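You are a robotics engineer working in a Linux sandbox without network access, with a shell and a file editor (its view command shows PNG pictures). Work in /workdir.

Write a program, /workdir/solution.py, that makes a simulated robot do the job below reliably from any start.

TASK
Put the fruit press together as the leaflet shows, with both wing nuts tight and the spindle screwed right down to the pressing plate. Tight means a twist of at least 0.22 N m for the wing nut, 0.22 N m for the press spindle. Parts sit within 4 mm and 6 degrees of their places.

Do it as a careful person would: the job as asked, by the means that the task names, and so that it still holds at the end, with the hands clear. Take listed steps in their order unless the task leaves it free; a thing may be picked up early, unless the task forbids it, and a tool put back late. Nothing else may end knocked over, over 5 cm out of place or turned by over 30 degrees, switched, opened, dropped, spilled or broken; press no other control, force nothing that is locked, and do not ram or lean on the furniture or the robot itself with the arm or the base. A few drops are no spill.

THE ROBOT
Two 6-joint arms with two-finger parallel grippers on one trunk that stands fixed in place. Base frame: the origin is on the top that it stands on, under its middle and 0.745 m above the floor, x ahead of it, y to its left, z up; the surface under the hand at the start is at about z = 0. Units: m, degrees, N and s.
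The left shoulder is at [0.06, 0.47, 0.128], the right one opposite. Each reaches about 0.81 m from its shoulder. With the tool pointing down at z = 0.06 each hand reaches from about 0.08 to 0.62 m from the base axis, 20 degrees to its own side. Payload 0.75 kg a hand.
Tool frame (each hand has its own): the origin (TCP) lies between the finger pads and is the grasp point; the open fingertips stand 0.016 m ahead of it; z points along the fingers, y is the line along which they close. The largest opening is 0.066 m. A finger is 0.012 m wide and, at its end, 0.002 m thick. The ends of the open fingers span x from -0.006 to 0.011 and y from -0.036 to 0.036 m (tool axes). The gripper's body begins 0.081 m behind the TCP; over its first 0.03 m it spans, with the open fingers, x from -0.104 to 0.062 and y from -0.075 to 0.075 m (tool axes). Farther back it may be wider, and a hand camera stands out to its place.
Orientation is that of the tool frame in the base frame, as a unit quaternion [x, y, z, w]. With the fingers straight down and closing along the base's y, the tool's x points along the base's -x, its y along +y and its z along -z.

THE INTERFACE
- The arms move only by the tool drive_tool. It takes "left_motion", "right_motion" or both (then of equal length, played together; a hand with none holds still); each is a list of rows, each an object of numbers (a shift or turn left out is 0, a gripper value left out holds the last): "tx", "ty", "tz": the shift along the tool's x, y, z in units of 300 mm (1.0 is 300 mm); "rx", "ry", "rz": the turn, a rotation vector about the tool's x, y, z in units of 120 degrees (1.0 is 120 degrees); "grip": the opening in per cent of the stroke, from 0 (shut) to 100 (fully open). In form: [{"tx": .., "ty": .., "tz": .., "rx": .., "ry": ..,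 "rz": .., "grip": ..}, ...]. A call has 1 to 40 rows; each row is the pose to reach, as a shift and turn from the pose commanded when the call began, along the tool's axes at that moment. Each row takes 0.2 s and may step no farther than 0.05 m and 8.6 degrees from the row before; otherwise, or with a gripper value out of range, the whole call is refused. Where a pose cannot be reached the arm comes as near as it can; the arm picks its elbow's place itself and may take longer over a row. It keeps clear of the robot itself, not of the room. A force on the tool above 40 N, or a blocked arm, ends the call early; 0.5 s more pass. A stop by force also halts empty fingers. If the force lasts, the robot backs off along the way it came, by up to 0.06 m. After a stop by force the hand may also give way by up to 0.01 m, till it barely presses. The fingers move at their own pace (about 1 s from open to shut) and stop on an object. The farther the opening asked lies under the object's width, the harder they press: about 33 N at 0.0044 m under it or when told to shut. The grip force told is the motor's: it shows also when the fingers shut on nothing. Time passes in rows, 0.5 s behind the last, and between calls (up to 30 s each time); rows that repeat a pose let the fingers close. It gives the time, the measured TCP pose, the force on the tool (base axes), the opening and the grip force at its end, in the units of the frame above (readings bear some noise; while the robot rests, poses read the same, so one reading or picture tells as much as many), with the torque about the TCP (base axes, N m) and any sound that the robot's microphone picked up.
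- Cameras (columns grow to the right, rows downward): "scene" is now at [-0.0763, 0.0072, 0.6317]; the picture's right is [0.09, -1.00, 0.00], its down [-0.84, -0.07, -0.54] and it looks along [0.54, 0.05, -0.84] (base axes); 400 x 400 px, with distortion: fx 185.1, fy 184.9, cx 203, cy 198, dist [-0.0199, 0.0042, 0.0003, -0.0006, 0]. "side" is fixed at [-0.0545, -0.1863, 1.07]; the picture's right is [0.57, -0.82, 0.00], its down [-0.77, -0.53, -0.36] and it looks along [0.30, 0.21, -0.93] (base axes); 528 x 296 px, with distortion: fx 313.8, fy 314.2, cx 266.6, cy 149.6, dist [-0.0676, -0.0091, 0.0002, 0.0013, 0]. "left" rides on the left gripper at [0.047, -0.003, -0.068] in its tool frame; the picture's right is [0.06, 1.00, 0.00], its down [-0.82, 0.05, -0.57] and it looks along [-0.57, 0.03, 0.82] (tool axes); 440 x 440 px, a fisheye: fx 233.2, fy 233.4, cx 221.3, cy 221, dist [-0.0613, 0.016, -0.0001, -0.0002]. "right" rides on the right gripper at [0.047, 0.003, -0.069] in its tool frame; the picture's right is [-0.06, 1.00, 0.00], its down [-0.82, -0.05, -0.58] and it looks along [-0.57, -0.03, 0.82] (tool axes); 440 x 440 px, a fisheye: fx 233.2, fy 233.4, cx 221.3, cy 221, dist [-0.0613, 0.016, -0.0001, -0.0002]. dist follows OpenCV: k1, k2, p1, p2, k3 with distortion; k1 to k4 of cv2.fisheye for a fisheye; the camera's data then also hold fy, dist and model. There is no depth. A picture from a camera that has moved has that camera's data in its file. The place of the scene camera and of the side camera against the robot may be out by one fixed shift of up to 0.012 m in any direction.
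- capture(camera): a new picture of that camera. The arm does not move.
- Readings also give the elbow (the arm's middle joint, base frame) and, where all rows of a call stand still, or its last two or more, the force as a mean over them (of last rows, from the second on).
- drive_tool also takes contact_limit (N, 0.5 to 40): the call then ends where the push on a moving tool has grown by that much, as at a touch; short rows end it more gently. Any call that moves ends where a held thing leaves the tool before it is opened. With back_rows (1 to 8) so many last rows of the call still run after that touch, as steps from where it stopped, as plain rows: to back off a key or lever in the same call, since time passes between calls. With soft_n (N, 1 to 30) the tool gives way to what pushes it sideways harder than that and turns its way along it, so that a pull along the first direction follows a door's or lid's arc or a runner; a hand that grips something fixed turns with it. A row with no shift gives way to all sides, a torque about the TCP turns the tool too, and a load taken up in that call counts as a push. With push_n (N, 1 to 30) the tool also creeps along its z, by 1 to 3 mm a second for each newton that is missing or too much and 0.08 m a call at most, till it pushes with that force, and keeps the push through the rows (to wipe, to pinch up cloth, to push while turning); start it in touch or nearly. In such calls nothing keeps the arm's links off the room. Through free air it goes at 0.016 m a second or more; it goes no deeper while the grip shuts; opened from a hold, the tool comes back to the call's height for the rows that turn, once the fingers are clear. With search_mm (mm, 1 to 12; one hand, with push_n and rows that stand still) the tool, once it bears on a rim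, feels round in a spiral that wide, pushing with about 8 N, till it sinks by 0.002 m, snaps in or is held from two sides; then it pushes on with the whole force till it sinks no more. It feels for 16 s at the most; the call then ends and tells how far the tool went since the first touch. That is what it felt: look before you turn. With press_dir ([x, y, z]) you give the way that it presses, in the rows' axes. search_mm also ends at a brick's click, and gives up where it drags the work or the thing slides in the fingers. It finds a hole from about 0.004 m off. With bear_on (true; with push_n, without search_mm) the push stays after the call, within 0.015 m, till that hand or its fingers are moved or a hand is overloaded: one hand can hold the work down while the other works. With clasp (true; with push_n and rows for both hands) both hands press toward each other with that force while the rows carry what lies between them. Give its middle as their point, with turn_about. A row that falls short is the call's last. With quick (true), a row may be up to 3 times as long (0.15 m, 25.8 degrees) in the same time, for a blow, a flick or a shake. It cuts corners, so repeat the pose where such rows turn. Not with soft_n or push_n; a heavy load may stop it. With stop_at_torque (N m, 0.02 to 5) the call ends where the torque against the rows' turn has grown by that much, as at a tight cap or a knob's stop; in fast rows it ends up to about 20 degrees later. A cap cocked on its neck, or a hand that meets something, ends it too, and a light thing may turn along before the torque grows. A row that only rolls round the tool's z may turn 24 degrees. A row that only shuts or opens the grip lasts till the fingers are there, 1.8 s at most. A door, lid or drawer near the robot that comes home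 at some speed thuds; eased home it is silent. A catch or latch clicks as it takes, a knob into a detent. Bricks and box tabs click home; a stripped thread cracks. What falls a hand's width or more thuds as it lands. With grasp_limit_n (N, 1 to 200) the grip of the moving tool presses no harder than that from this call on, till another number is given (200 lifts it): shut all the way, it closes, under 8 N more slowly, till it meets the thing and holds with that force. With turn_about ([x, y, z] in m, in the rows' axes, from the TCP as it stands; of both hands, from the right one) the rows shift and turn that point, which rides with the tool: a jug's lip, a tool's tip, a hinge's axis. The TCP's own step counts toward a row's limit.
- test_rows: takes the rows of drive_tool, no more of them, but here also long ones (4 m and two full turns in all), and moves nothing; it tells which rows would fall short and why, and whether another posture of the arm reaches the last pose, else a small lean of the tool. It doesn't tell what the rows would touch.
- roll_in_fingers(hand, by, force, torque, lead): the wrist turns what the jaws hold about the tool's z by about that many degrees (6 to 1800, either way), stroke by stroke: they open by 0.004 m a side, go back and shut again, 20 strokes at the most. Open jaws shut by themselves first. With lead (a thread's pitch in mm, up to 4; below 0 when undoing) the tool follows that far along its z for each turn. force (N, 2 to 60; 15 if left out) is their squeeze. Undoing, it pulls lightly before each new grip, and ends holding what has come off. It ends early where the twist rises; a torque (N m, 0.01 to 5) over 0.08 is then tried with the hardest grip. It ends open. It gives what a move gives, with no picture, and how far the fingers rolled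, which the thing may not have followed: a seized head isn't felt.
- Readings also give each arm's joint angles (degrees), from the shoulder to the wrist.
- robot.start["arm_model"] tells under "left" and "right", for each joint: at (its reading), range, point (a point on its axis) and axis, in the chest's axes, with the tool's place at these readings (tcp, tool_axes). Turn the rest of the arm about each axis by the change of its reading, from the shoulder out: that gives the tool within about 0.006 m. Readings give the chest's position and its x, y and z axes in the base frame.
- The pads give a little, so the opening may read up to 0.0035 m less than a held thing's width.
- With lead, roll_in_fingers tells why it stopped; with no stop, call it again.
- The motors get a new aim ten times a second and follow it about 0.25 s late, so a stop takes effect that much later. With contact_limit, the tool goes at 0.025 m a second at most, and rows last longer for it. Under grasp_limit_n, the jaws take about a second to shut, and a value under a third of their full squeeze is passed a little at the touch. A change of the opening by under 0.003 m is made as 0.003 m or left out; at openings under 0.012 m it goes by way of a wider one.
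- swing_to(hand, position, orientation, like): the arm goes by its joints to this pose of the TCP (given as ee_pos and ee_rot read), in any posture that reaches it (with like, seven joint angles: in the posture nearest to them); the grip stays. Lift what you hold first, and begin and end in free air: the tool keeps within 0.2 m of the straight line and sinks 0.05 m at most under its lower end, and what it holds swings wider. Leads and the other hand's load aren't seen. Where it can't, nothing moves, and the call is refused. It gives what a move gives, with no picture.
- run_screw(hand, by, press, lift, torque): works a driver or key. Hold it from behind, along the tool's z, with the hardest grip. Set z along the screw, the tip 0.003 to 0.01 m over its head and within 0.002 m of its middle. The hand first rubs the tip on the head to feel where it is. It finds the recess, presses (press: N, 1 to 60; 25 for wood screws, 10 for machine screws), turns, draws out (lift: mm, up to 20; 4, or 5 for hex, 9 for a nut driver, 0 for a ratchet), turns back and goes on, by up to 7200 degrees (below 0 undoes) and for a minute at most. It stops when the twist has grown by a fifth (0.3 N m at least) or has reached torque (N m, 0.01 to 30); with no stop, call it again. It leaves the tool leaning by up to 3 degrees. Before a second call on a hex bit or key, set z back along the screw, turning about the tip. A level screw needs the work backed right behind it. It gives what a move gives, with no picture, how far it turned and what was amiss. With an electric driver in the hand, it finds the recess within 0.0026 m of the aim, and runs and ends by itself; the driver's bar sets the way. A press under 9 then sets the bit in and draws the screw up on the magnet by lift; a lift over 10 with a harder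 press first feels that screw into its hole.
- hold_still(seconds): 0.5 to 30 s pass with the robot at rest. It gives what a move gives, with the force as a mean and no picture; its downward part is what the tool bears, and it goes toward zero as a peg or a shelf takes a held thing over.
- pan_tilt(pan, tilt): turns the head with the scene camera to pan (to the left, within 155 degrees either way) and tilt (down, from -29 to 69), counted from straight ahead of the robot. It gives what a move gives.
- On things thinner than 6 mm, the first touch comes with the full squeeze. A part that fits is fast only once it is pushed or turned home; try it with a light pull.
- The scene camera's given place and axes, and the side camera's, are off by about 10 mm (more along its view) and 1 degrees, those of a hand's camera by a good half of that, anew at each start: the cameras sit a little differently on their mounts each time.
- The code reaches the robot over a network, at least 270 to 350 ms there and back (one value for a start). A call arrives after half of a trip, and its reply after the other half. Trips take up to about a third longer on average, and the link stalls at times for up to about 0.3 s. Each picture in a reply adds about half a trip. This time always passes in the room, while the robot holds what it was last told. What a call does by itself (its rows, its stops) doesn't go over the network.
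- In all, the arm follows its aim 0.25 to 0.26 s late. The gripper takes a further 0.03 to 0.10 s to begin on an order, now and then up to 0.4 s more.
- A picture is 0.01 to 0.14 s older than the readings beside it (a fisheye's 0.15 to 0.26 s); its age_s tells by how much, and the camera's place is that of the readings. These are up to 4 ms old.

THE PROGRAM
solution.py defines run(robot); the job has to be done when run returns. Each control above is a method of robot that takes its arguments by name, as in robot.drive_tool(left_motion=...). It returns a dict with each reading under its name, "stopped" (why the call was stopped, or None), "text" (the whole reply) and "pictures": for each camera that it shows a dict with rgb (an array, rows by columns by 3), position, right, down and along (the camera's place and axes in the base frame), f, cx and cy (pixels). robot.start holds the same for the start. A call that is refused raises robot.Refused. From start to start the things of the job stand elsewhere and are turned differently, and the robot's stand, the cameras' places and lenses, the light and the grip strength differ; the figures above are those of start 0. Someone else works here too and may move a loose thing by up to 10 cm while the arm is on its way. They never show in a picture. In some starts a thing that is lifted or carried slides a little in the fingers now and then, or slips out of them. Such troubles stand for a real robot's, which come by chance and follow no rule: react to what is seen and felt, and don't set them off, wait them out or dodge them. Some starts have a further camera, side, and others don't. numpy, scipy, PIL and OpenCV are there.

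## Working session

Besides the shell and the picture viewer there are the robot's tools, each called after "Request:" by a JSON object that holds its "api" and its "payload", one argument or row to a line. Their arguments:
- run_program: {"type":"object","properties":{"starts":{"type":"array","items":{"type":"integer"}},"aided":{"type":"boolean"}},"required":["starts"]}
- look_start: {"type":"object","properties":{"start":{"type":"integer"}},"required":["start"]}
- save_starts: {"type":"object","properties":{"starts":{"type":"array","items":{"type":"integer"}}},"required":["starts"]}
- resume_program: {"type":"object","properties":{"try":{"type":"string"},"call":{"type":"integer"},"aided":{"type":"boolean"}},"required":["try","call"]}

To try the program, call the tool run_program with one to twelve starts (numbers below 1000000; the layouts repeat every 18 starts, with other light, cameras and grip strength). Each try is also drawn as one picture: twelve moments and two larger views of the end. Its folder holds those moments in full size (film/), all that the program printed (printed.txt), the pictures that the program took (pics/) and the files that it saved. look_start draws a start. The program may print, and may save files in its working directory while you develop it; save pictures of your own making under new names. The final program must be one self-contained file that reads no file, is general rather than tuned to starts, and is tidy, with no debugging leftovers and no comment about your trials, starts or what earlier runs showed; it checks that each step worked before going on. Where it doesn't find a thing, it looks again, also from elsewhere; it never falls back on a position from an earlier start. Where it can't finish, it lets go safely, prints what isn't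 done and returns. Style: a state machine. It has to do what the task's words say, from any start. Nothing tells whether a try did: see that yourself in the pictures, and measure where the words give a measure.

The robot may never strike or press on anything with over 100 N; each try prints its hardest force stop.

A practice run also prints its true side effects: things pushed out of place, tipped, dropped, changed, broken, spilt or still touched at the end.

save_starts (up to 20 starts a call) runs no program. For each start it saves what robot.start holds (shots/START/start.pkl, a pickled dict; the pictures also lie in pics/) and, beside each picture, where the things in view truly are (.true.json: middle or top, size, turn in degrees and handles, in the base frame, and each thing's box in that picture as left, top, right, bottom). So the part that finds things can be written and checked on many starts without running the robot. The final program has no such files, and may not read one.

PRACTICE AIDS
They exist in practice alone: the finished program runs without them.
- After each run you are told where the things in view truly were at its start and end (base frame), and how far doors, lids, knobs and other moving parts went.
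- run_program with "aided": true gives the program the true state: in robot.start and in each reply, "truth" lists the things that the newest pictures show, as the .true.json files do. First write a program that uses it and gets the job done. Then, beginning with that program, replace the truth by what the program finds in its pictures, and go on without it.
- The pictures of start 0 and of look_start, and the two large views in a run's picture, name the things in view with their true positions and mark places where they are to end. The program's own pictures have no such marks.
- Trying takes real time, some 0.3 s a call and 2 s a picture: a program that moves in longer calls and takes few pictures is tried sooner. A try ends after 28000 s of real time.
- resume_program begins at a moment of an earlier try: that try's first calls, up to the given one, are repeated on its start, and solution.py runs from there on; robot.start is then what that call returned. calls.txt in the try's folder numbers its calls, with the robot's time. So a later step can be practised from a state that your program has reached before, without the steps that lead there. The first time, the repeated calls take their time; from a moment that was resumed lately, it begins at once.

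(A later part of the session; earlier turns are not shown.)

```bash
cd /workdir && cat src/e_arm.py src/f_world.py src/g_survey.py
```

```text
OPEN = 0.066
QUICK = 2.2  # how many times as long quick rows are


class Arm:
    """One arm in true joint angles: the motors' readings plus calibrated offsets."""

    def __init__(self, robot, hand):
        self.robot, self.hand, self.chain = robot, hand, Chain(hand)
        self.offset, self.bias = np.zeros(6), np.zeros(6)
        self.mount = self.finger_view = MOUNTS[hand]
        self.held = self.grasp = self.width = None
        self.misses = 0
        self.note(robot.start)
        self.anchor()

    def note(self, reply):
        self.reply, self.read = reply, read_joints(reply, self.hand, self.chain)
        self.opening = reply[self.hand + '_opening']

    def anchor(self):
        """Order the arm to stay where it is by an absolute pose: rows count from the commanded one, which is never read."""
        self.command, self.ordered = read_pose(self.reply, self.hand), self.read
        angles = self.read + self.bias + self.chain.slack(self.q)[0]
        T = self.chain.tool(angles)
        with suppress(self.robot.Refused):
            self.note(self.robot.swing_to(hand=self.hand, position=T[:3, 3].tolist(), like=np.insert(self.read, 2, 0).tolist(),
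                                          orientation=Rotation.from_matrix(T[:3, :3]).as_quat().tolist()))
            self.command, self.ordered = T, angles

    @property
    def q(self):
        return self.read + self.offset

    @property
    def T(self):
        return self.chain.tool(self.q)

    @property
    def twist(self):
        """The torque with which the tool turns something clockwise, seen from above."""
        return self.reply[self.hand + '_ft_torque'][2]

    def send(self, angles, grip=None, **options):
        """Order rows of motor angles. Returns why the robot stopped, or None."""
        for first in range(0, len(angles), 40):
            poses, rows, turned = self.chain.tool(angles[first:first + 40]), [], np.zeros(3)
            for T in poses:
                step = inv(self.command) @ T
                short = rotvec(step)
                turned = min(short, short * (1 - 360 / (norm(short) + 1e-9)), key=lambda v: norm(v - turned))
                rows.append(dict(zip(('tx', 'ty', 'tz', 'rx', 'ry', 'rz'), map(float, np.r_[step[:3, 3] / 0.3, turned / 120]))))
                if grip is not None:
                    rows[-1]['grip'] = float(np.clip(100 * grip / OPEN, 0, 100))
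            self.note(self.robot.drive_tool(**{self.hand + '_motion': rows}, **options))
            stopped = self.reply['stopped']
            if stopped:
                log('STOP', stopped, self.T[:3, 3] / MM, self.opening, self.twist)  # dev
                self.anchor()
                log('  anchored', self.T[:3, 3] / MM, self.twist, self.reply['stopped'])  # dev
                return stopped
            self.command = poses[-1]
        self.ordered = angles[-1]
        return None

    def spaced(self, angles, pace):
        """The rows with more put between wherever one would step too far."""
        rows, last = [], self.ordered
        for q in angles:
            distance, turned = gap(self.chain.tool(last), self.chain.tool(q))
            count = int(max(distance / 0.044, turned / 8.0) / pace) + 1
            rows += [last + (q - last) * (k + 1) / count for k in range(count)]
            last = q
        return np.array(rows)

    def follow(self, path, grip=None, free=True, **options):
        """Go through rows of true joint angles, leading each joint by its sag and its dead band.

        A free move that ends where it should also teaches what is left of each joint's error."""
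        if not np.isfinite(path).all():
            raise Setback('out of reach')
        before, last, way, rows = self.read, self.q, np.zeros(6), []
        for q in path:
            moved = abs(q - last) > 0.012
            way, last = np.where(moved, np.sign(q - last), way), np.where(moved, q, last)
            sag, play = self.chain.slack(q)
            rows.append(q - self.offset + self.bias + sag + way * play)
            rows[-1][2] = max(rows[-1][2], UPPER_ARM_SET + 1.5)
        stopped = self.send(self.spaced(rows, QUICK if options.get('quick') else 1), grip, **options)
        if stopped and 'stop_at_torque' not in options:
            raise Setback('the %s arm was stopped' % self.hand)
        if free and not stopped and gap(self.T, self.chain.tool(path[-1]))[0] < 0.009:
            lead = self.ordered - self.read - sag
            slid = (way != 0) & (abs(self.read - before) > 0.04)
            shown = np.where(slid, lead - way * play, np.clip(self.bias, lead - play, lead + play))
            self.bias = np.clip(self.bias + np.where(slid, 0.5, 0.7) * (shown - self.bias), -0.7, 0.7)
            REC.append((self.hand, before, np.array(rows), self.read, way, self.reply[self.hand + '_wrist_force'], self.reply[self.hand + '_ft_torque'], self.held and self.held.kind))  # dev
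        return stopped

    def through(self, goals, step=0.035, **options):
        """Move in joint space through the goals, easing out at the last."""
        points = np.array([self.q] + list(goals))
        dense = np.concatenate([np.linspace(a, b, 12, endpoint=False) for a, b in zip(points, points[1:])] + [points[-1:]])
        poses = self.chain.tool(dense)
        effort = [max(d / step, a / 7.2) for d, a in map(gap, poses, poses[1:])]
        effort = np.maximum(effort, abs(np.diff(dense, axis=0)).max(1) / 12) / (QUICK if options.get('quick') else 1)
        clock = np.r_[0, np.cumsum(effort + 1e-9)]
        marks = np.r_[np.arange(clock[-1] - 0.6, 0, -1)[::-1], max(clock[-1] - 0.15, 0.85 * clock[-1]), clock[-1]]
        self.follow(np.array([np.interp(marks, clock, joint) for joint in dense.T]).T, **options)

    def straight(self, *goals, spacing=0.01):
        """Joint angles along straight lines from the tool's pose through the goals."""
        poses = [self.T]
        for start, goal in zip([self.T, *goals], goals):
            distance, turned = gap(start, goal)
            count = int(max(distance / spacing, turned / 4)) + 1
            poses += [blend(start, goal, (k + 1) / count) for k in range(count)]
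        path = self.chain.joints(np.array(poses))
        if not np.all(abs(np.diff(path, axis=0)) < 90):
            raise Setback('out of reach')
        return path[1:]

    def line(self, *goals, step=0.015, **options):
        self.through(self.straight(*goals), step, **options)

    def miss(self, T, point=(0, 0, 0)):
        return apply(T, point) - apply(self.T, point)

    def settle(self, T, point=(0, 0, 0), within=0.8 * MM, tries=3):
        """Work the tool to a nearby pose until a point of it is there."""
        for _ in range(tries):
            log('   settle', self.miss(T, point) / MM)  # dev
            if norm(self.miss(T, point)) > 0.009:
                raise Setback('something is in the way')
            if norm(self.miss(T, point) * [1, 1, 0.4]) < within and gap(self.T, T)[1] < 0.7:
                break
            self.line(T, step=0.01)

    def press(self, T, shake=0.0):
        """Aim at a pose that something may be in the way of, circling round it by `shake` at the end."""
        ring = np.r_[circle(shake / 2, 6), circle(shake, 8), [[0, 0]]] if shake else []
        self.follow(self.straight(T, *(shift([x, y, 0]) @ T for x, y in ring), spacing=0.004), free=False)

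    def swivel(self, T, axis, degrees, sink=0.0, step=7.2, **options):
        """From the pose T, turn clockwise round the plumb line through a point, sinking by `sink` on the way."""
        shares = np.linspace(0, 1, int(abs(degrees) / step) + 2)[1:]
        return self.follow(self.chain.joints(np.array([up(-sink * s) @ about(axis, turn(Z, -degrees * s)) @ T for s in shares])), **options)

    def orbit(self, T, point, **options):
        """Turn the tool to the pose T round a point of its own."""
        goal = self.chain.joints(T)
        if not np.isfinite(goal).all():
            raise Setback('out of reach')
        poses = self.chain.tool(np.linspace(self.q, goal, int(abs(goal - self.q).max() / 10) + 2))
        points = poses[:, :3, :3] @ point + poses[:, :3, 3]
        poses[:, :3, 3] += np.linspace(points[0], points[-1], len(poses)) - points
        angles = self.chain.joints(poses[1:])
        self.through(angles[np.isfinite(angles).all(1)], **options)

    def relax(self, grip=None):
        self.follow([self.q], grip, free=False)

    def grip(self, opening):
        self.send(np.array([self.ordered]), opening)

    def look(self):
        picture = self.robot.capture(camera=self.hand)['pictures'][self.hand]
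        view = View(picture, self.T @ self.mount)
        view.hide_fingers(self.finger_view, self.opening)
        view.dev = keep_shot(self, picture)  # dev
        return view


# --------------------------------------------------------------------- world

# Room that things take: (middle, half sizes, corner radius round z), in millimetres.
BULK = {
    'base': [((0, 0, 21), (0, 0, 22), 90), ((-100, 0, 14), (10, 7, 14), 0), ((0, 0, 12), (14, 119, 12), 0)] +
            [((0, y, top / 2), (0, 0, top / 2), r) for y in (POST, -POST) for top, r in ((POST_TOP, 7.5), (STUD_TOP, 4))],
    'rack': [((0, 0, 6), (125, 30, 6), 0), ((0, 0, 14), (118, 11, 14), 0)],
    'stave': [((0, 0, 47.5), (12, 5.5, 47.5), 0)],
    'hoop': [((x, y, 7), (0, 0, 7), 9) for x, y in circle(63, 28)],
    'plate': [((0, 0, 7), (0, 0, 7), 51), ((0, 0, 56), (0, 0, 56.5), 14)],
    'beam': [((0, 0, 6), (119, 15, 6), 0)],
    'nut': [((0, 0, 6), (0, 0, 6), 9), ((0, 0, 13), (21, 2, 10), 0)],
    'spindle': [((0, 0, 33), (0, 0, 33), 6), ((0, 0, 76), (32, 7.5, 7.5), 0), ((0, 0, 76), (0, 0, 10), 11)],
    'block': [((0, 0, 17), (30, 30, 18), 0)],
    'pot': [((0, 0, 55), (0, 0, 55), 58)],
    'leaflet': [((20, 0, 150), (25, 235, 155), 0)],
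    'mast': [((0, 0, 300), (0, 0, 300), 25), ((0, 0, 20), (0, 0, 20), 50)],
    'shoulder': [((0, 0, 80), (0, 0, 80), 60), ((0, 0, 12), (0, 0, 12), 105)],
}
# Balls that cover the gripper: centre and radius in the tool's frame, and the way that each goes as the fingers open.
FINGER_BALLS = [(1, 1.5, 14.5, 2), (7.5, 1.5, 14.5, 2), (0, 3, 6, 3.5), (8, 3.5, 6, 3.5), (-2, 5, -4, 5), (8, 6, -4, 5), (-4, 7, -16, 7),
                (8, 10, -16, 7), (-8, 9, -30, 8), (10, 15, -30, 8), (-13, 12, -46, 11), (10, 20, -44, 11), (-12, 20, -66, 16), (8, 24, -64, 16)]
BODY_BALLS = [(-3, y, -102, 23) for y in (-54, -27, 0, 27, 54)] + [(-82, 0, -106, 27), (-50, 0, -120, 25), (48, 0, -76, 14), (44, 0, -100, 18),
                                                                    (0, 0, -135, 38), (0, 0, -170, 38), (0, 0, -200, 42)]
GRIPPER = np.array([(x, side * y, z, r, side) for side in (1, -1) for x, y, z, r in FINGER_BALLS] +
                   [(*ball, 0) for ball in BODY_BALLS]) * [MM, MM, MM, MM, 0.5]


class Thing:
    """Something on the table. `seen` tells whether its pose stands on a close look, `sure` whether a second one agreed."""

    def __init__(self, kind, T):
        self.kind, self.T, self.shape = kind, T, SHAPES.get(kind)
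        self.seen = self.sure = False
        self.holder, self.riders = None, []
        self.hulls = []
        for middle, half, radius in BULK[kind]:
            around = (rect(2 * half[0], 2 * half[1])[:, None] + circle(radius)).reshape(-1, 2)
            self.hulls.append((loft([(around, -half[2]), (around, half[2])]).reshape(-1, 3) + middle) * MM)
        self.corners = np.concatenate(self.hulls)

    @property
    def middle(self):
        return apply(self.T, (self.corners.min(0) + self.corners.max(0)) / 2)

    @property
    def root(self):
        return self.holder.root if self.holder else self

    def attach(self, holder):
        if self.holder:
            self.holder.riders.remove(self)
        self.holder = holder
        if holder:
            holder.riders.append(self)

    def family(self):
        """The thing and all that stands on it."""
        return [self] + [thing for rider in self.riders for thing in rider.family()]

    def move(self, T):
        motion = T @ inv(self.T)
        for thing in self.family():
            thing.T = motion @ thing.T

    def laden(self):
        return Shape([(finish, apply(inv(self.T) @ thing.T, grid * MM) / MM) for thing in self.family() for finish, grid in thing.shape.solids])

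    def skin(self):
        """Points on the thing's edges, in its own frame."""
        lines = self.shape.lines
        P = np.concatenate([lines['A'] + t * (lines['B'] - lines['A']) for t in np.linspace(0, 1, 13)])
        return P[np.unique(np.round(P / 0.012), axis=0, return_index=True)[1]]

    def distance(self, P):
        local, best = apply(inv(self.T), P) / MM, np.inf
        for middle, half, radius in BULK[self.kind]:
            d = abs(local - middle) - half
            side = np.hypot(np.maximum(d[..., 0], 0), np.maximum(d[..., 1], 0)) + np.minimum(d[..., :2].max(-1), 0) - radius
            best = np.minimum(best, np.hypot(np.maximum(side, 0), np.maximum(d[..., 2], 0)) + np.minimum(np.maximum(side, d[..., 2]), 0))
        return best * MM


class World:
    """The things on the table, and ways round them."""

    def __init__(self, arms):
        self.things = [Thing('mast', np.eye(4))] + [Thing('shoulder', placed(*arm.chain.shoulder[:2])) for arm in arms]

    def add(self, kind, T):
        self.things.append(Thing(kind, T))
        return self.things[-1]

    def all(self, kind):
        return [thing for thing in self.things if thing.kind == kind]

    def distance(self, P, cap, skip=(), radius=0.0):
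        """How far each ball is from the nearest thing, up to a cap."""
        shape, radius = P.shape[:-1], np.broadcast_to(radius, P.shape[:-1]).ravel()
        P, least = P.reshape(-1, 3), np.full(len(radius), cap)
        for thing in self.things:
            if thing not in skip:
                corners, near = apply(thing.T, thing.corners), np.arange(len(P))
                for k in (1, 2, 0):
                    near = near[abs(P[near, k] - (corners[:, k].min() + corners[:, k].max()) / 2) < np.ptp(corners[:, k]) / 2 + radius[near] + cap]
                if len(near):
                    least[near] = np.minimum(least[near], thing.distance(P[near]) - radius[near])
        return least.reshape(shape)

    def clearance(self, arm, angles, opening, cap, skip=(), load=np.zeros((0, 3))):
        """The least distance from the arm and its load to anything, for each row of joint angles.

        Fingertips may work close to the table, so their height counts fourfold."""
        elbow, wrist, T = arm.chain.links(angles)
        balls = np.r_[GRIPPER, np.c_[load, np.zeros((len(load), 2))]]
        local = balls[:, :3] + np.multiply.outer(opening, balls[:, 4:] * Y)
        share = np.linspace(0.1, 0.9, 9)[:, None]
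        forearm = wrist[..., None, :] + share * (elbow - wrist)[..., None, :]
        P = np.concatenate([local @ np.swapaxes(T[..., :3, :3], -1, -2) + T[..., None, :3, 3], forearm], -2)
        radius = np.r_[balls[:, 3], [0.038] * len(share)]
        height = (P[..., 2] - radius) * np.where((radius > 0) & (radius < 6 * MM), 4, 1)
        return np.minimum(height, self.distance(P, cap, [arm.held, *skip], radius)).min(-1)

    @staticmethod
    def sweep(arm, points, step):
        """Rows of joint angles through the waypoints, and how far the tool has gone at each."""
        path = np.concatenate([np.linspace(a, b, int(abs((b - a) * [1, 1, 1, 0.5, 0.5, 0.3]).max() / step) + 2) for a, b in zip(points, points[1:])])
        return path, np.r_[0, np.cumsum(norm(np.diff(arm.chain.tool(path)[:, :3, 3], axis=0), axis=1))]

    def route(self, arm, goal, opening, margin=0.025):
        """Joint-space waypoints to the goal that keep clear of things."""
        start, rng = arm.q, np.random.default_rng(0)
        load = apply(inv(arm.grasp), arm.held.skin()) if arm.held else np.zeros((0, 3))
        raised = lambda share, lift: start + share * (goal - start) - [0, lift, 0, 0, 0, 0]
        lifted = lambda q, dz: arm.chain.joints(up(dz) @ arm.chain.tool(q))
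        firsts = [[]] + [[lifted(start, dz)] for dz in (0.03, 0.06, 0.1, 0.14, 0.19)] + [[raised(0.2, lift)] for lift in (6, 14, 24)]
        lasts = [[]] + [[lifted(goal, dz)] for dz in (0.03, 0.07, 0.12)] + [[raised(*via)] for via in row((0.55, 0.9), 5, 10, 16, 24, 34)]
        options = [first + last for first in firsts for last in lasts if np.isfinite(first + last).all()]
        options.sort(key=lambda vias: self.sweep(arm, [start, *vias, goal], 6)[1][-1])
        options += [[raised(share, 18) + rng.normal(0, [4, 10, 10, 5, 8, 10]) for share in (0, 1)] for _ in range(80)]
        best = np.inf, None
        for vias in options:
            points = np.array([start] + [np.clip(via, *LIMITS) for via in vias] + [goal])
            path, way = self.sweep(arm, points, 1.5)
            room = self.clearance(arm, path, opening, margin, load=load)
            leaving = np.where(room[0] < 0.012, way, np.maximum(way - 0.07, 0))
            wanted = np.minimum(margin, np.minimum(room[0] + 0.25 * leaving, room[-1] + 0.25 * (way[-1] - way))) - 2 * MM
            best = min(best, ((wanted - room).max(), points[1:]), key=lambda pair: pair[0])
            if best[0] <= 0:
                break
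        best[0] > 0 and log('   route', len(best[1]), 'short %.1f' % (best[0] / MM))  # dev
        if best[0] > 0.5 * margin:
            raise Setback('no clear way')
        return best[1]


# -------------------------------------------------------------------- survey

# Kinds in the order in which they are sought: how many, the yaws to try, and the least score that counts.
SOUGHT = {'base': (1, range(-45, 46, 3), 0.55), 'rack': (2, range(0, 180, 3), 0.4), 'hoop': (1, [0], 0.6), 'beam': (1, range(0, 180, 3), 0.6),
          'plate': (1, [0], 0.45), 'pot': (6, [0], 0.45), 'leaflet': (1, range(-30, 31, 3), 0.45), 'block': (1, range(0, 90, 10), 0.6),
          'spindle': (1, range(0, 360, 10), 0.45), 'nut': (2, [0], 0.6)}


def survey(view):
    """Everything that one picture of the whole table shows: a list of (kind, pose on the table, score)."""
    found = []
    for kind, (count, yaws, least) in SOUGHT.items():
        span = (0.48, 0.7) if kind in ('pot', 'leaflet') else (0.32, 0.6)
        for _ in range(count):
            score, T = search(view, kind, (0.28, 0), span, 0.004, yaws)[0]
            if score < least:
                break
            found.append((kind, T @ turn(Y, 30 * (kind == 'leaflet')), score))
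            for corners in Thing(kind, T).hulls if kind not in ('spindle', 'leaflet') else ():
                view.hide(apply(T, corners))
            if kind == 'rack':
                view.hide(apply(T, loft([(rect(226, 12), 12), (rect(226, 12), 107)]).reshape(-1, 3) * MM))
    return found


def gauge(view, base):
    """The base's pose as a camera sees it that may be well off its believed place, and how well it matches."""
    fits = []
    for rise in (0, -0.016, 0.016):
        raised = copy.copy(view)
        raised.T = up(rise) @ view.T
        T = up(-rise) @ search(raised, 'base', base.T[:2, 3], (0.06, 0.06), 0.002, [heading(base.T[:3, 0])])[0][1]
        fits += [fit(view, base.shape, T @ turn(Z, yaw), (8, 8, 8, 2, 2, 4), (16, 6, 4, 3, 2), pivot=T @ up(0.04)) for yaw in (0, -7, 7)]
    return max(fits, key=lambda found: found[1])[:2]


def calibrate(sightings, base):
    """Find both arms' joint offsets and camera mounts from (arm, motor angles, base in the camera's frame).

    Returns the base's pose and the share of the sightings that agree with it."""
    arms = list(dict.fromkeys(arm for arm, _, _ in sightings))
    sigma = np.r_[30, 30, 10, np.tile([1, 1, 1, 2, 2, 2, 0.3, 0.8, 0.8, 0.2, 0.2, 0.2], len(arms))]
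    moved = lambda x: base @ placed(x[0] * MM, x[1] * MM, x[2])

    def errors(x):
        rows = []
        for arm, read, seen in sightings:
            own = x[3:].reshape(-1, 12)[arms.index(arm)]
            E = inv(moved(x) @ up(0.04)) @ arm.chain.tool(read + own[:6]) @ arm.finger_view @ nudge(own[6:]) @ seen @ up(0.04)
            rows.append(np.r_[E[:3, 3] / MM, rotvec(E)] / [0.4, 0.4, 0.6, 0.3, 0.3, 0.3])
        return np.array(rows)

    x = np.zeros(len(sigma))
    for scale in (1000, 30, 10, 5, 4, 4):
        E = errors(x)
        weight = np.repeat(1 / (1 + (norm(E, axis=1) / scale) ** 2), 6)
        J = np.stack([(errors(x + 1e-3 * e) - E).ravel() / 1e-3 for e in np.eye(len(x))], 1)
        x = x - np.linalg.solve(J.T * weight @ J + np.diag(sigma ** -2), J.T @ (weight * E.ravel()) + x / sigma ** 2)
    for arm, own in zip(arms, x[3:].reshape(-1, 12)):
        arm.offset, arm.mount = own[:6], arm.finger_view @ nudge(own[6:])
    log('calibration', x, norm(errors(x), axis=1))  # dev
    return moved(x), np.mean(norm(errors(x), axis=1) < 6)
```

```bash
cd /workdir && cat src/h_plan.py src/i_eyes.py
```

```text
# ------------------------------------------------------------------ planning

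DOWN = turn(Y, 180)
PAD, TIP = np.array([4, 0, 8]) * MM, np.array([4, 0, 11]) * MM  # points between the fingertips, in the tool's frame
STANDOFF, HOVER, PLAY = 0.045, 0.014, 0.010  # from a grip to its approach, over a rim, and of the open fingers round a thing
REGRASP = 14.0  # what it costs to put a thing down and take it anew
COMFORT = np.array([10, 10, 26, 10, 12, 15])  # degrees that each joint should stay from its limits

Hold = namedtuple('Hold', 'cost width T arm', defaults=[None])
Seat = namedtuple('Seat', 'holder place rim')
Jaws = namedtuple('Jaws', 'width closing pad')
# A screw is run down in a `grip`, and tightened by a `wrench`: fingers part open, their edges pushing on its two arms.
Thread = namedtuple('Thread', 'pitch end height grip wrench')
# How a part is held, how many turns leave it the same, how it rests, how far (mm, degrees) it may lie askew in the fingers and how
# much farther once it has slid, the step (mm) in which it gropes for its seat, and the circles (m) in which it is shaken there.
Part = namedtuple('Part', 'holds turns rests wobble slide grope shakes thread', defaults=[(1.5, 0, 3, 0, 5, 0), 1.5, (0,), None])


def grasp(point, closing, lean=0.0, roll=0.0, pad=PAD):
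    """A tool pose from above with its pads at a point (mm); `closing` is the heading of the line on which they close.

    A positive lean lowers the camera's side."""
    return shift(np.array(point) * MM) @ turn(Z, closing - 90) @ DOWN @ turn(Y, -lean) @ turn(X, roll) @ shift(-pad)


def sideways(point, lean):
    """A tool pose for a thing that lies on its side, closing along the thing's axis."""
    return shift(np.array(point) * MM) @ turn(X, 90) @ grasp((0, 0, 0), 90, lean, pad=TIP)


def lying(axis, deg, height, middle):
    return up(height * MM) @ turn(axis, deg) @ up(-middle * MM)


def turns(count):
    return [turn(Z, 360 * k / count) for k in range(count)]


def seat_pose(seat):
    return seat.holder.T @ seat.place if seat.holder else seat.place


UPRIGHT = np.eye(4)
PARTS = {
    'stave': Part([Hold(abs(lean - 15) / 8 + 2 * (lean < 0), 0.0106, grasp((0, 0, STAVE_LENGTH - 11), 90, lean))
                   for lean in (-20, -10, 0, 8, 15, 22, 30, 38)], 2, [], (1.5, 1, 1, 0.6, 2.5, 1)),
    'hoop': Part([Hold(abs(lean - 10) / 8, 0.016, grasp((63.2, 0, 14), 0, lean)) for lean in (0, 10, 20)],
                 12, [UPRIGHT], (1, 1, 1, 1, 1, 0.5), shakes=(0, 0.002, 0.004)),
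    'plate': Part([Hold(abs(lean - 25) / 8, 0.026, grasp((0, 0, PLATE_HEIGHT - 6), 0, lean)) for lean in (15, 25, 35, 42)],
                  12, [UPRIGHT], (1, 1, 1, 2, 2, 0.5)),
    'beam': Part([Hold(abs(lean - 30) / 8, 0.030, grasp((0, 0, 12.5), 90, lean)) for lean in (0, 10, 20, 30, 36)],
                 2, [UPRIGHT], (1.5, 0.7, 0.7, 0.7, 1, 1), shakes=(0, 0.002, 0.004)),
    'nut': Part([Hold(abs(lean) / 25, 0.041, grasp((0, 0, 20.5), 0, lean, pad=TIP))
                 for lean in (-140, -125, -108, -90, -75, -60, -48, -38, -20, 0, 20, 35, 57, 66, 78, 90, 108, 124)] +
                [Hold(6, 0.012, sideways((0, 0, 6), lean)) for lean in (-30, -15, 0, 15, 30, 45)],
                2, [lying(X, 90, 9, 9), UPRIGHT], (1, 1, 1, 3, 3, 3), shakes=(0, 0.0015),
                thread=Thread(0.00125, POST_TOP + BEAM_HEIGHT, 21.4, Jaws(0.040, 0, 0.002 * Z), Jaws(0.026, 62, 0.003 * X + 0.002 * Z))),
    'spindle': Part([Hold(abs(abs(lean) - 55) / 14 + abs(z - 40) / 10 + 3 * (lean < 0), 0.011, grasp((0, 0, z), 0, lean, pad=TIP))
                     for z in (22, 38, 50) for lean in (-120, -102, -85, 53, 60, 70, 85, 102, 116)] +
                    [Hold(4, 0.015, sideways((x, 0, 76), lean)) for x in (-22, 22) for lean in (-20, 0, 20, 36)],
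                    2, [lying(X, -85.5, 8.5, 38)], (0.1, 1, 0.1, 2, 0.1, 3), np.zeros(6), 3.5, (0, 0.0012),
                    Thread(0.004, PLATE_FLOOR + PLATE_HEIGHT, 76, Jaws(0.018, 90, -0.018 * Z), Jaws(0.034, 80, 0.002 * X - 0.018 * Z))),
}


class Planner:
    """Chooses the arm, the hold and the places by which a thing gets to its seat at the least cost."""

    def __init__(self, world, arms):
        self.world, self.arms = world, arms

    def strain(self, arm, angles, openings, skip):
        """The cost of each run of postures: it grows as room and joint travel run short, and is infinite without them."""
        cost = np.full(len(angles), np.inf)
        good = easy(angles).all(1) & (np.ptp(angles, axis=1).max(1) < 90)
        if good.any():
            q = angles[good]
            room = self.world.clearance(arm, q, openings, 0.012, skip).min(1) / MM
            travel = np.minimum(q.min(1) - LIMITS[0], LIMITS[1] - q.max(1))
            cost[good] = np.where(room > 0, 12 - room, np.inf) + 0.25 * np.maximum(COMFORT - travel, 0).sum(1)
        return cost

    def costs(self, thing, poses, rims, holds):
        """What it costs to take the thing from each pose, or to leave it there (rows), with each hold (columns)."""
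        lifts, columns = np.array([up(rim + HOVER) for rim in rims]), []
        for hold in holds:
            T = np.array(poses) @ hold.T
            angles = hold.arm.chain.joints(np.stack([T, lifts @ T, T, T @ up(-STANDOFF / 2), T @ up(-STANDOFF)], 1))
            columns.append(self.strain(hold.arm, angles, hold.width + PLAY * np.array([0, 0, 1, 1, 1]), [thing]))
        return np.array(columns).T

    def holds(self, thing):
        part = PARTS[thing.kind]
        return [hold._replace(T=S @ hold.T, arm=arm) for arm in self.arms for hold in part.holds for S in turns(part.turns)]

    def spots(self, thing):
        """Free seats on the table and in the racks where the thing can wait."""
        if thing.kind == 'stave':
            return [Seat(rack, place @ S, 0.016) for rack in self.world.all('rack') for place in SLOTS for S in turns(2)
                    if all(gap(rider.T, rack.T @ place)[0] > 0.02 for rider in rack.riders)]
        grid = np.array([(x, y, 0.005) for x in np.arange(0.14, 0.52, 0.03) for y in np.arange(-0.39, 0.4, 0.03)])
        room, seats, skin = self.world.distance(grid, 0.11, [thing]), [], thing.skin()
        for _ in range(9):
            middle = grid[room.argmax()]
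            room[norm(grid - middle, axis=1) < 0.09] = -1
            seats += [Seat(None, placed(*middle[:2]) @ S @ rest, 0) for rest in PARTS[thing.kind].rests for S in turns(12)]
        room = self.world.distance(np.array([apply(seat.place, skin) for seat in seats]), 0.03, [thing]).min(1)
        return [seat for seat, free in zip(seats, room) if free > 0.02]

    def prospects(self, thing, goals, spots):
        """The cost still to come after putting the thing on each seat, and after lifting it with each hold."""
        seats, holds = goals + spots, self.holds(thing)
        costs = self.costs(thing, [seat_pose(seat) for seat in seats], [seat.rim for seat in seats], holds)
        after = np.r_[np.zeros(len(goals)), np.full(len(spots), np.inf)]
        for _ in range(3):
            lifted = (after[:, None] + costs).min(0) + [hold.cost for hold in holds]
            after[len(goals):] = (costs[len(goals):] + lifted).min(1) + REGRASP
        return after, lifted

    def pick(self, things, goals, noise):
        """Which of the things to take, and how; noise stirs the choice, for another try."""
        for detours in (False, True):
            choices = []
            for thing in things:
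                holds, lifted = self.holds(thing), self.prospects(thing, goals, self.spots(thing) if detours else [])[1]
                total = self.costs(thing, [thing.T], [0.016], holds)[0] + lifted
                choices += zip(total + noise * np.random.default_rng(int(noise)).random(len(holds)), [thing] * len(holds), holds)
            cost, thing, hold = min(choices, key=lambda choice: choice[0])
            if cost < REGRASP + noise:
                break
        log('PICK', thing.kind, thing.middle / MM, 'cost', cost, 'detours', detours, hold.arm.hand, 'hold %.1f' % hold.cost, 'lean %.0f' % (angle(hold.T[:3, 2], -Z) * np.sign(-hold.T[2, 0])), hold.arm.chain.joints(thing.T @ hold.T))  # dev
        if np.isinf(cost):
            raise Setback('no way to take the ' + thing.kind)
        return thing, hold

    def put(self, arm, goals):
        """Where the arm is to put what it holds: on one of the goals, or else on a spot from which they can be reached."""
        thing, hold = arm.held, Hold(0, arm.width, arm.grasp, arm)
        for detours in (False, True):
            spots = self.spots(thing) if detours else []
            seats = goals + spots
            after = np.minimum(self.prospects(thing, goals, spots)[0], 1000) if goals else 0
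            total = self.costs(thing, [seat_pose(seat) for seat in seats], [seat.rim for seat in seats], [hold])[:, 0] + after if seats else [np.inf]
            if min(total) < REGRASP:
                break
        log('PUT', thing.kind, 'cost', float(min(total)), 'goal' if np.argmin(total) < len(goals) else 'spot', seat_pose(seats[np.argmin(total)])[:3, 3] / MM, arm.chain.joints(seat_pose(seats[np.argmin(total)]) @ arm.grasp))  # dev
        if np.isinf(min(total)):
            raise Setback('nowhere to put the ' + thing.kind)
        return seats[np.argmin(total)]

    def screw_holds(self, thing, jaws, tilts):
        point = 0, 0, PARTS[thing.kind].thread.height
        return [Hold(abs(lean) / 4 + abs(roll) / 2, jaws.width, S @ grasp(point, jaws.closing, lean, roll, jaws.pad))
                for lean, roll in tilts for S in turns(2)]

    def entry(self, thing):
        """The arm that is to turn a screw, and the hold by which its open fingers come round it."""
        arm = min(self.arms, key=lambda arm: norm(arm.chain.shoulder[:2] - thing.T[:2, 3]))
        holds = self.screw_holds(thing, PARTS[thing.kind].thread.grip, row((0, -10, 10, -20, 20, 30), 0, -7, 7, -14, 14))
        poses = np.array([[thing.T @ hold.T @ up(-back) for back in (0, 0.03, 0.06)] for hold in holds])
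        total = self.strain(arm, arm.chain.joints(poses), OPEN, [thing, thing.holder]) + [hold.cost for hold in holds]
        if np.isinf(total.min()):
            raise Setback('cannot reach the ' + thing.kind)
        return holds[total.argmin()]._replace(arm=arm)

    def stroke(self, arm, thing, jaws, most):
        """The hold that turns a screw farthest in one go, up to `most` degrees, and how far that is."""
        holds = self.screw_holds(thing, jaws, [(0, 0), (7, 0), (-7, 0), (14, 0), (-14, 0), (0, 6), (0, -6)] + row((-8, 8), -5, 5))
        sweeps = np.arange(-5, most + 6, 5)
        angles = arm.chain.joints(np.array([[thing.T @ turn(Z, -sweep) @ hold.T for sweep in sweeps] for hold in holds]))
        good = easy(angles) & (angles[..., 2] > 27)
        good[:, 1:] &= abs(np.diff(angles, axis=1)).max(2) < 30
        sweep = sweeps[np.maximum(np.cumprod(good, 1).sum(1) - 2, 0)]
        best = np.argmax(sweep - 8 * np.array([hold.cost for hold in holds]) - np.nan_to_num(abs(angles[:, 0, 5] - arm.q[5])) / 100)
        if sweep[best] < 20:
            raise Setback('cannot turn the ' + thing.kind)
        return holds[best], sweep[best]


# ------------------------------------------------------- reaching and looking

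MATCHES, PRESS_MATCHES = 0.42, 0.3  # the share of a thing's edges that a picture has to meet; less for the press, which hides itself
# How far (mm, degrees) a thing at rest may be from where it was last seen.
SPREAD = {'base': (1.5, 1.5, 0.4, 0.1, 0.1, 0.6), 'rack': (4, 4, 0.5, 0.2, 0.2, 1.5), 'stave': (3, 3, 0.4, 0.5, 0.5, 2),
          'hoop': (3, 3, 0.4, 0.2, 0.2, 0.01), 'plate': (3, 3, 0.4, 0.2, 0.2, 0.01), 'beam': (3, 3, 0.5, 0.2, 0.2, 1.5),
          'block': (3, 3, 0.5, 0.2, 0.2, 5), 'nut': (2, 2, 0.5, 3, 3, 7), 'spindle': (2, 2, 0.7, 3, 3, 6)}
TABLE_CELLS = np.array(row((0.2, 0.47), -0.39, -0.13, 0.13, 0.39))


class Eyes:
    """Moving the arms through free air, and finding things with their cameras."""

    def __init__(self, robot):
        self.robot = robot
        self.arms = Arm(robot, 'left'), Arm(robot, 'right')
        self.world, self.base = World(self.arms), None

    def travel(self, arm, T, opening=None):
        goal = arm.chain.joints(T)
        if not np.isfinite(goal).all():
            raise Setback('out of reach')
        arm.through(self.world.route(arm, goal, max(opening or 0, arm.opening)), grip=opening)

    def park(self, arm):
        T = shift([0.27, 1.06 * arm.chain.shoulder[1], 0.27]) @ DOWN
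        if gap(arm.T, T)[0] > 0.04:
            self.travel(arm, T)

    def go(self, arm, T, opening=None):
        """Take a tool to a pose, with the other arm out of its way."""
        self.park(self.arms[arm is self.arms[0]])
        self.travel(arm, T, opening)

    def vantages(self, arm, target, distance, tilts=(0, 20, 40), room=0.03):
        """Joint angles from which the hand's camera sees a point from this far."""
        poses = [shift(target) @ turn(Z, around) @ turn(Y, tilt) @ S @ DOWN @ shift([-0.03, 0, 0.068 - distance])
                 for tilt in tilts for around in range(0, 360 if tilt else 1, 30) for S in turns(12)]
        angles = arm.chain.joints(np.array(poses))
        angles = angles[easy(angles) & (angles[:, 2] > 25) & np.all(abs(angles[:, 3:]) < [80, 117, 160], 1)]
        load = apply(inv(arm.grasp), arm.held.skin()) if arm.held else np.zeros((0, 3))
        return angles[self.world.clearance(arm, angles, OPEN, 2 * room, load=load) > room]

    def face(self, target, distance, anew=False):
        """A hand camera's view of a point, from nearby, or if `anew` from another side than the hand is on."""
        for arm in sorted(self.arms, key=lambda arm: norm(arm.chain.shoulder - target) + 0.3 * bool(arm.held)):
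            angles = self.vantages(arm, target, distance)
            if len(angles):
                poses = arm.chain.tool(angles)
                cost = norm((angles - arm.q) * [1, 1, 1, 1, 1, 0.4], axis=1) + 2 * abs(np.degrees(np.arccos(-poses[:, 2, 2].clip(-1, 1))) - 20)
                cost -= 1500 * anew * np.minimum(norm((poses @ arm.mount - arm.T @ arm.mount)[:, :3, 3], axis=1), 0.15)
                self.go(arm, poses[cost.argmin()], None if arm.held else OPEN)
                return arm.look()
        raise Setback('nowhere to look from')

    def refit(self, view, thing, sigma=None, reaches=(16, 3, 2), pivot=None):
        """The thing's pose as the view shows it near the believed one, how well it matches, and whether it is in view."""
        own, shape = (thing.family(), thing.laden()) if thing.kind == 'rack' else ([thing], thing.shape)
        others = [(other.shape, other.T) for other in self.world.things
                  if other.seen and other not in own and norm(other.middle[:2] - thing.middle[:2]) < 0.2]
        pivot = shift(thing.middle) if pivot is None else pivot
        spacing = np.clip(np.ptp(thing.corners, axis=0).max() / norm(thing.middle - view.T[:3, 3]) / 20, 0.007, 0.014)
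        T, score, count = fit(view, shape, thing.T, SPREAD[thing.kind] if sigma is None else sigma, reaches, others, pivot, spacing)
        keep_fit(view, thing.kind, thing.T, T, score, sigma=sigma, reaches=reaches, pivot=pivot, spacing=spacing, own=[(o.kind, o.T) for o in own], others=[(o.kind, o.T) for o in self.world.things if o.seen and o not in own and norm(o.middle[:2] - thing.middle[:2]) < 0.2])  # dev
        E = inv(pivot) @ T @ inv(thing.T) @ pivot  # dev
        log('  fit', getattr(view, 'dev', ''), thing.kind, '%.2f n%d' % (score, count), E[:3, 3] / MM, rotvec(E))  # dev
        return T, score * min(count / 25, 1), count > 40

    def enough(self, thing):
        return PRESS_MATCHES if thing.kind in ('base', 'beam') and thing.root is self.base else MATCHES

    def detect(self, view, thing, centre, span):
        """Seek a thing round a point of the table in one view. Tells whether it is there, and if so notes its pose."""
        kind, before, yaw = thing.kind, thing.T, heading(thing.T[:3, 0])
        rivals = [other for other in self.world.things if other.seen and other not in thing.family()
                  and (other.kind in (kind, 'stave') or other in self.base.family())]
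        plain = view.without(apply(other.T, hull) for other in rivals for hull in other.hulls)
        bands = {'base': yaw + np.arange(-45, 45, 3).reshape(3, -1), 'rack': [yaw + np.arange(-90, 90, 2)], 'beam': [np.arange(0, 180, 2)]}
        best = 0, before
        for yaws in bands.get(kind, [SOUGHT[kind][1]]):
            score, T = search(plain, kind, centre, (span, span), 0.003, yaws)[0]
            log('  search', view.dev, kind, score, T[:2, 3] / MM)  # dev
            if score > 0.25 and kind in ('nut', 'spindle'):
                score, T = match(plain, thing.shape, [placed(*T[:2, 3]) @ S @ rest for rest in PARTS[kind].rests for S in turns(36)])
                log('  match', score)  # dev
                score -= 0.1
            if score > 0.25:
                thing.move(T)
                T, score, _ = self.refit(view, thing, np.multiply(SPREAD[kind], 3 if kind == 'base' else 1), (6, 3, 2) if kind == 'nut' else (16, 3, 2))
                best = max(best, (score, T), key=lambda pair: pair[0])
        found = best[0] > self.enough(thing)
        thing.move(best[1] if found else before)
        return found

    def locate(self, thing):
        """Find a thing where it was last, from two sides, or else anywhere on the table."""
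        before, home = thing.middle, thing.middle[:2]
        cells = sorted(TABLE_CELLS, key=lambda cell: norm(cell - home))
        for centre, anew in [(home, False), (home, True)] + [(cell, anew) for cell in cells for anew in (False, True)]:
            if not self.detect(self.face(np.r_[centre, 0.02], 0.27, anew), thing, centre, 0.15):
                continue
            if norm(thing.middle[:2] - centre) < 0.04 or self.detect(self.face(thing.middle, 0.25), thing, thing.middle[:2], 0.03):
                thing.sure = norm(thing.middle - before) < 0.004
                for member in thing.family():
                    member.seen = True
                log('LOCATED', thing.kind, thing.middle / MM, 'yaw %.0f' % heading(thing.T[:3, 0]), 'moved %.1f' % (norm(thing.middle - before) / MM))  # dev
                return
        raise Setback('cannot find the ' + thing.kind)

    def confirm(self, view, thing, reaches=(16, 3, 2)):
        """The thing's pose as the view shows it; it is to be sought anew if the view has something else there."""
        T, score, shown = self.refit(view, thing, reaches=reaches)
        if score > self.enough(thing):
            return T
        doubted = thing.root if thing.kind == 'beam' else thing
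        if shown and not doubted.sure:
            doubted.seen = False
            raise Setback('the %s is not where it was' % thing.kind)
        return thing.T

    def inspect(self, arm):
        """Look how the held thing lies in the fingers, which it may have slid in. Returns the view."""
        view, thing = arm.look(), arm.held
        thing.T = arm.T @ inv(arm.grasp)
        part = PARTS[thing.kind]
        fits = [self.refit(view, thing, sigma, (24, 3, 2), arm.T @ shift(PAD)) for sigma in (part.wobble, np.add(part.wobble, part.slide))]
        T, score, _ = fits[int(fits[1][1] > fits[0][1] + 0.03)]
        if score > 0.3:
            thing.T, arm.grasp = T, inv(T) @ arm.T
        return view
```

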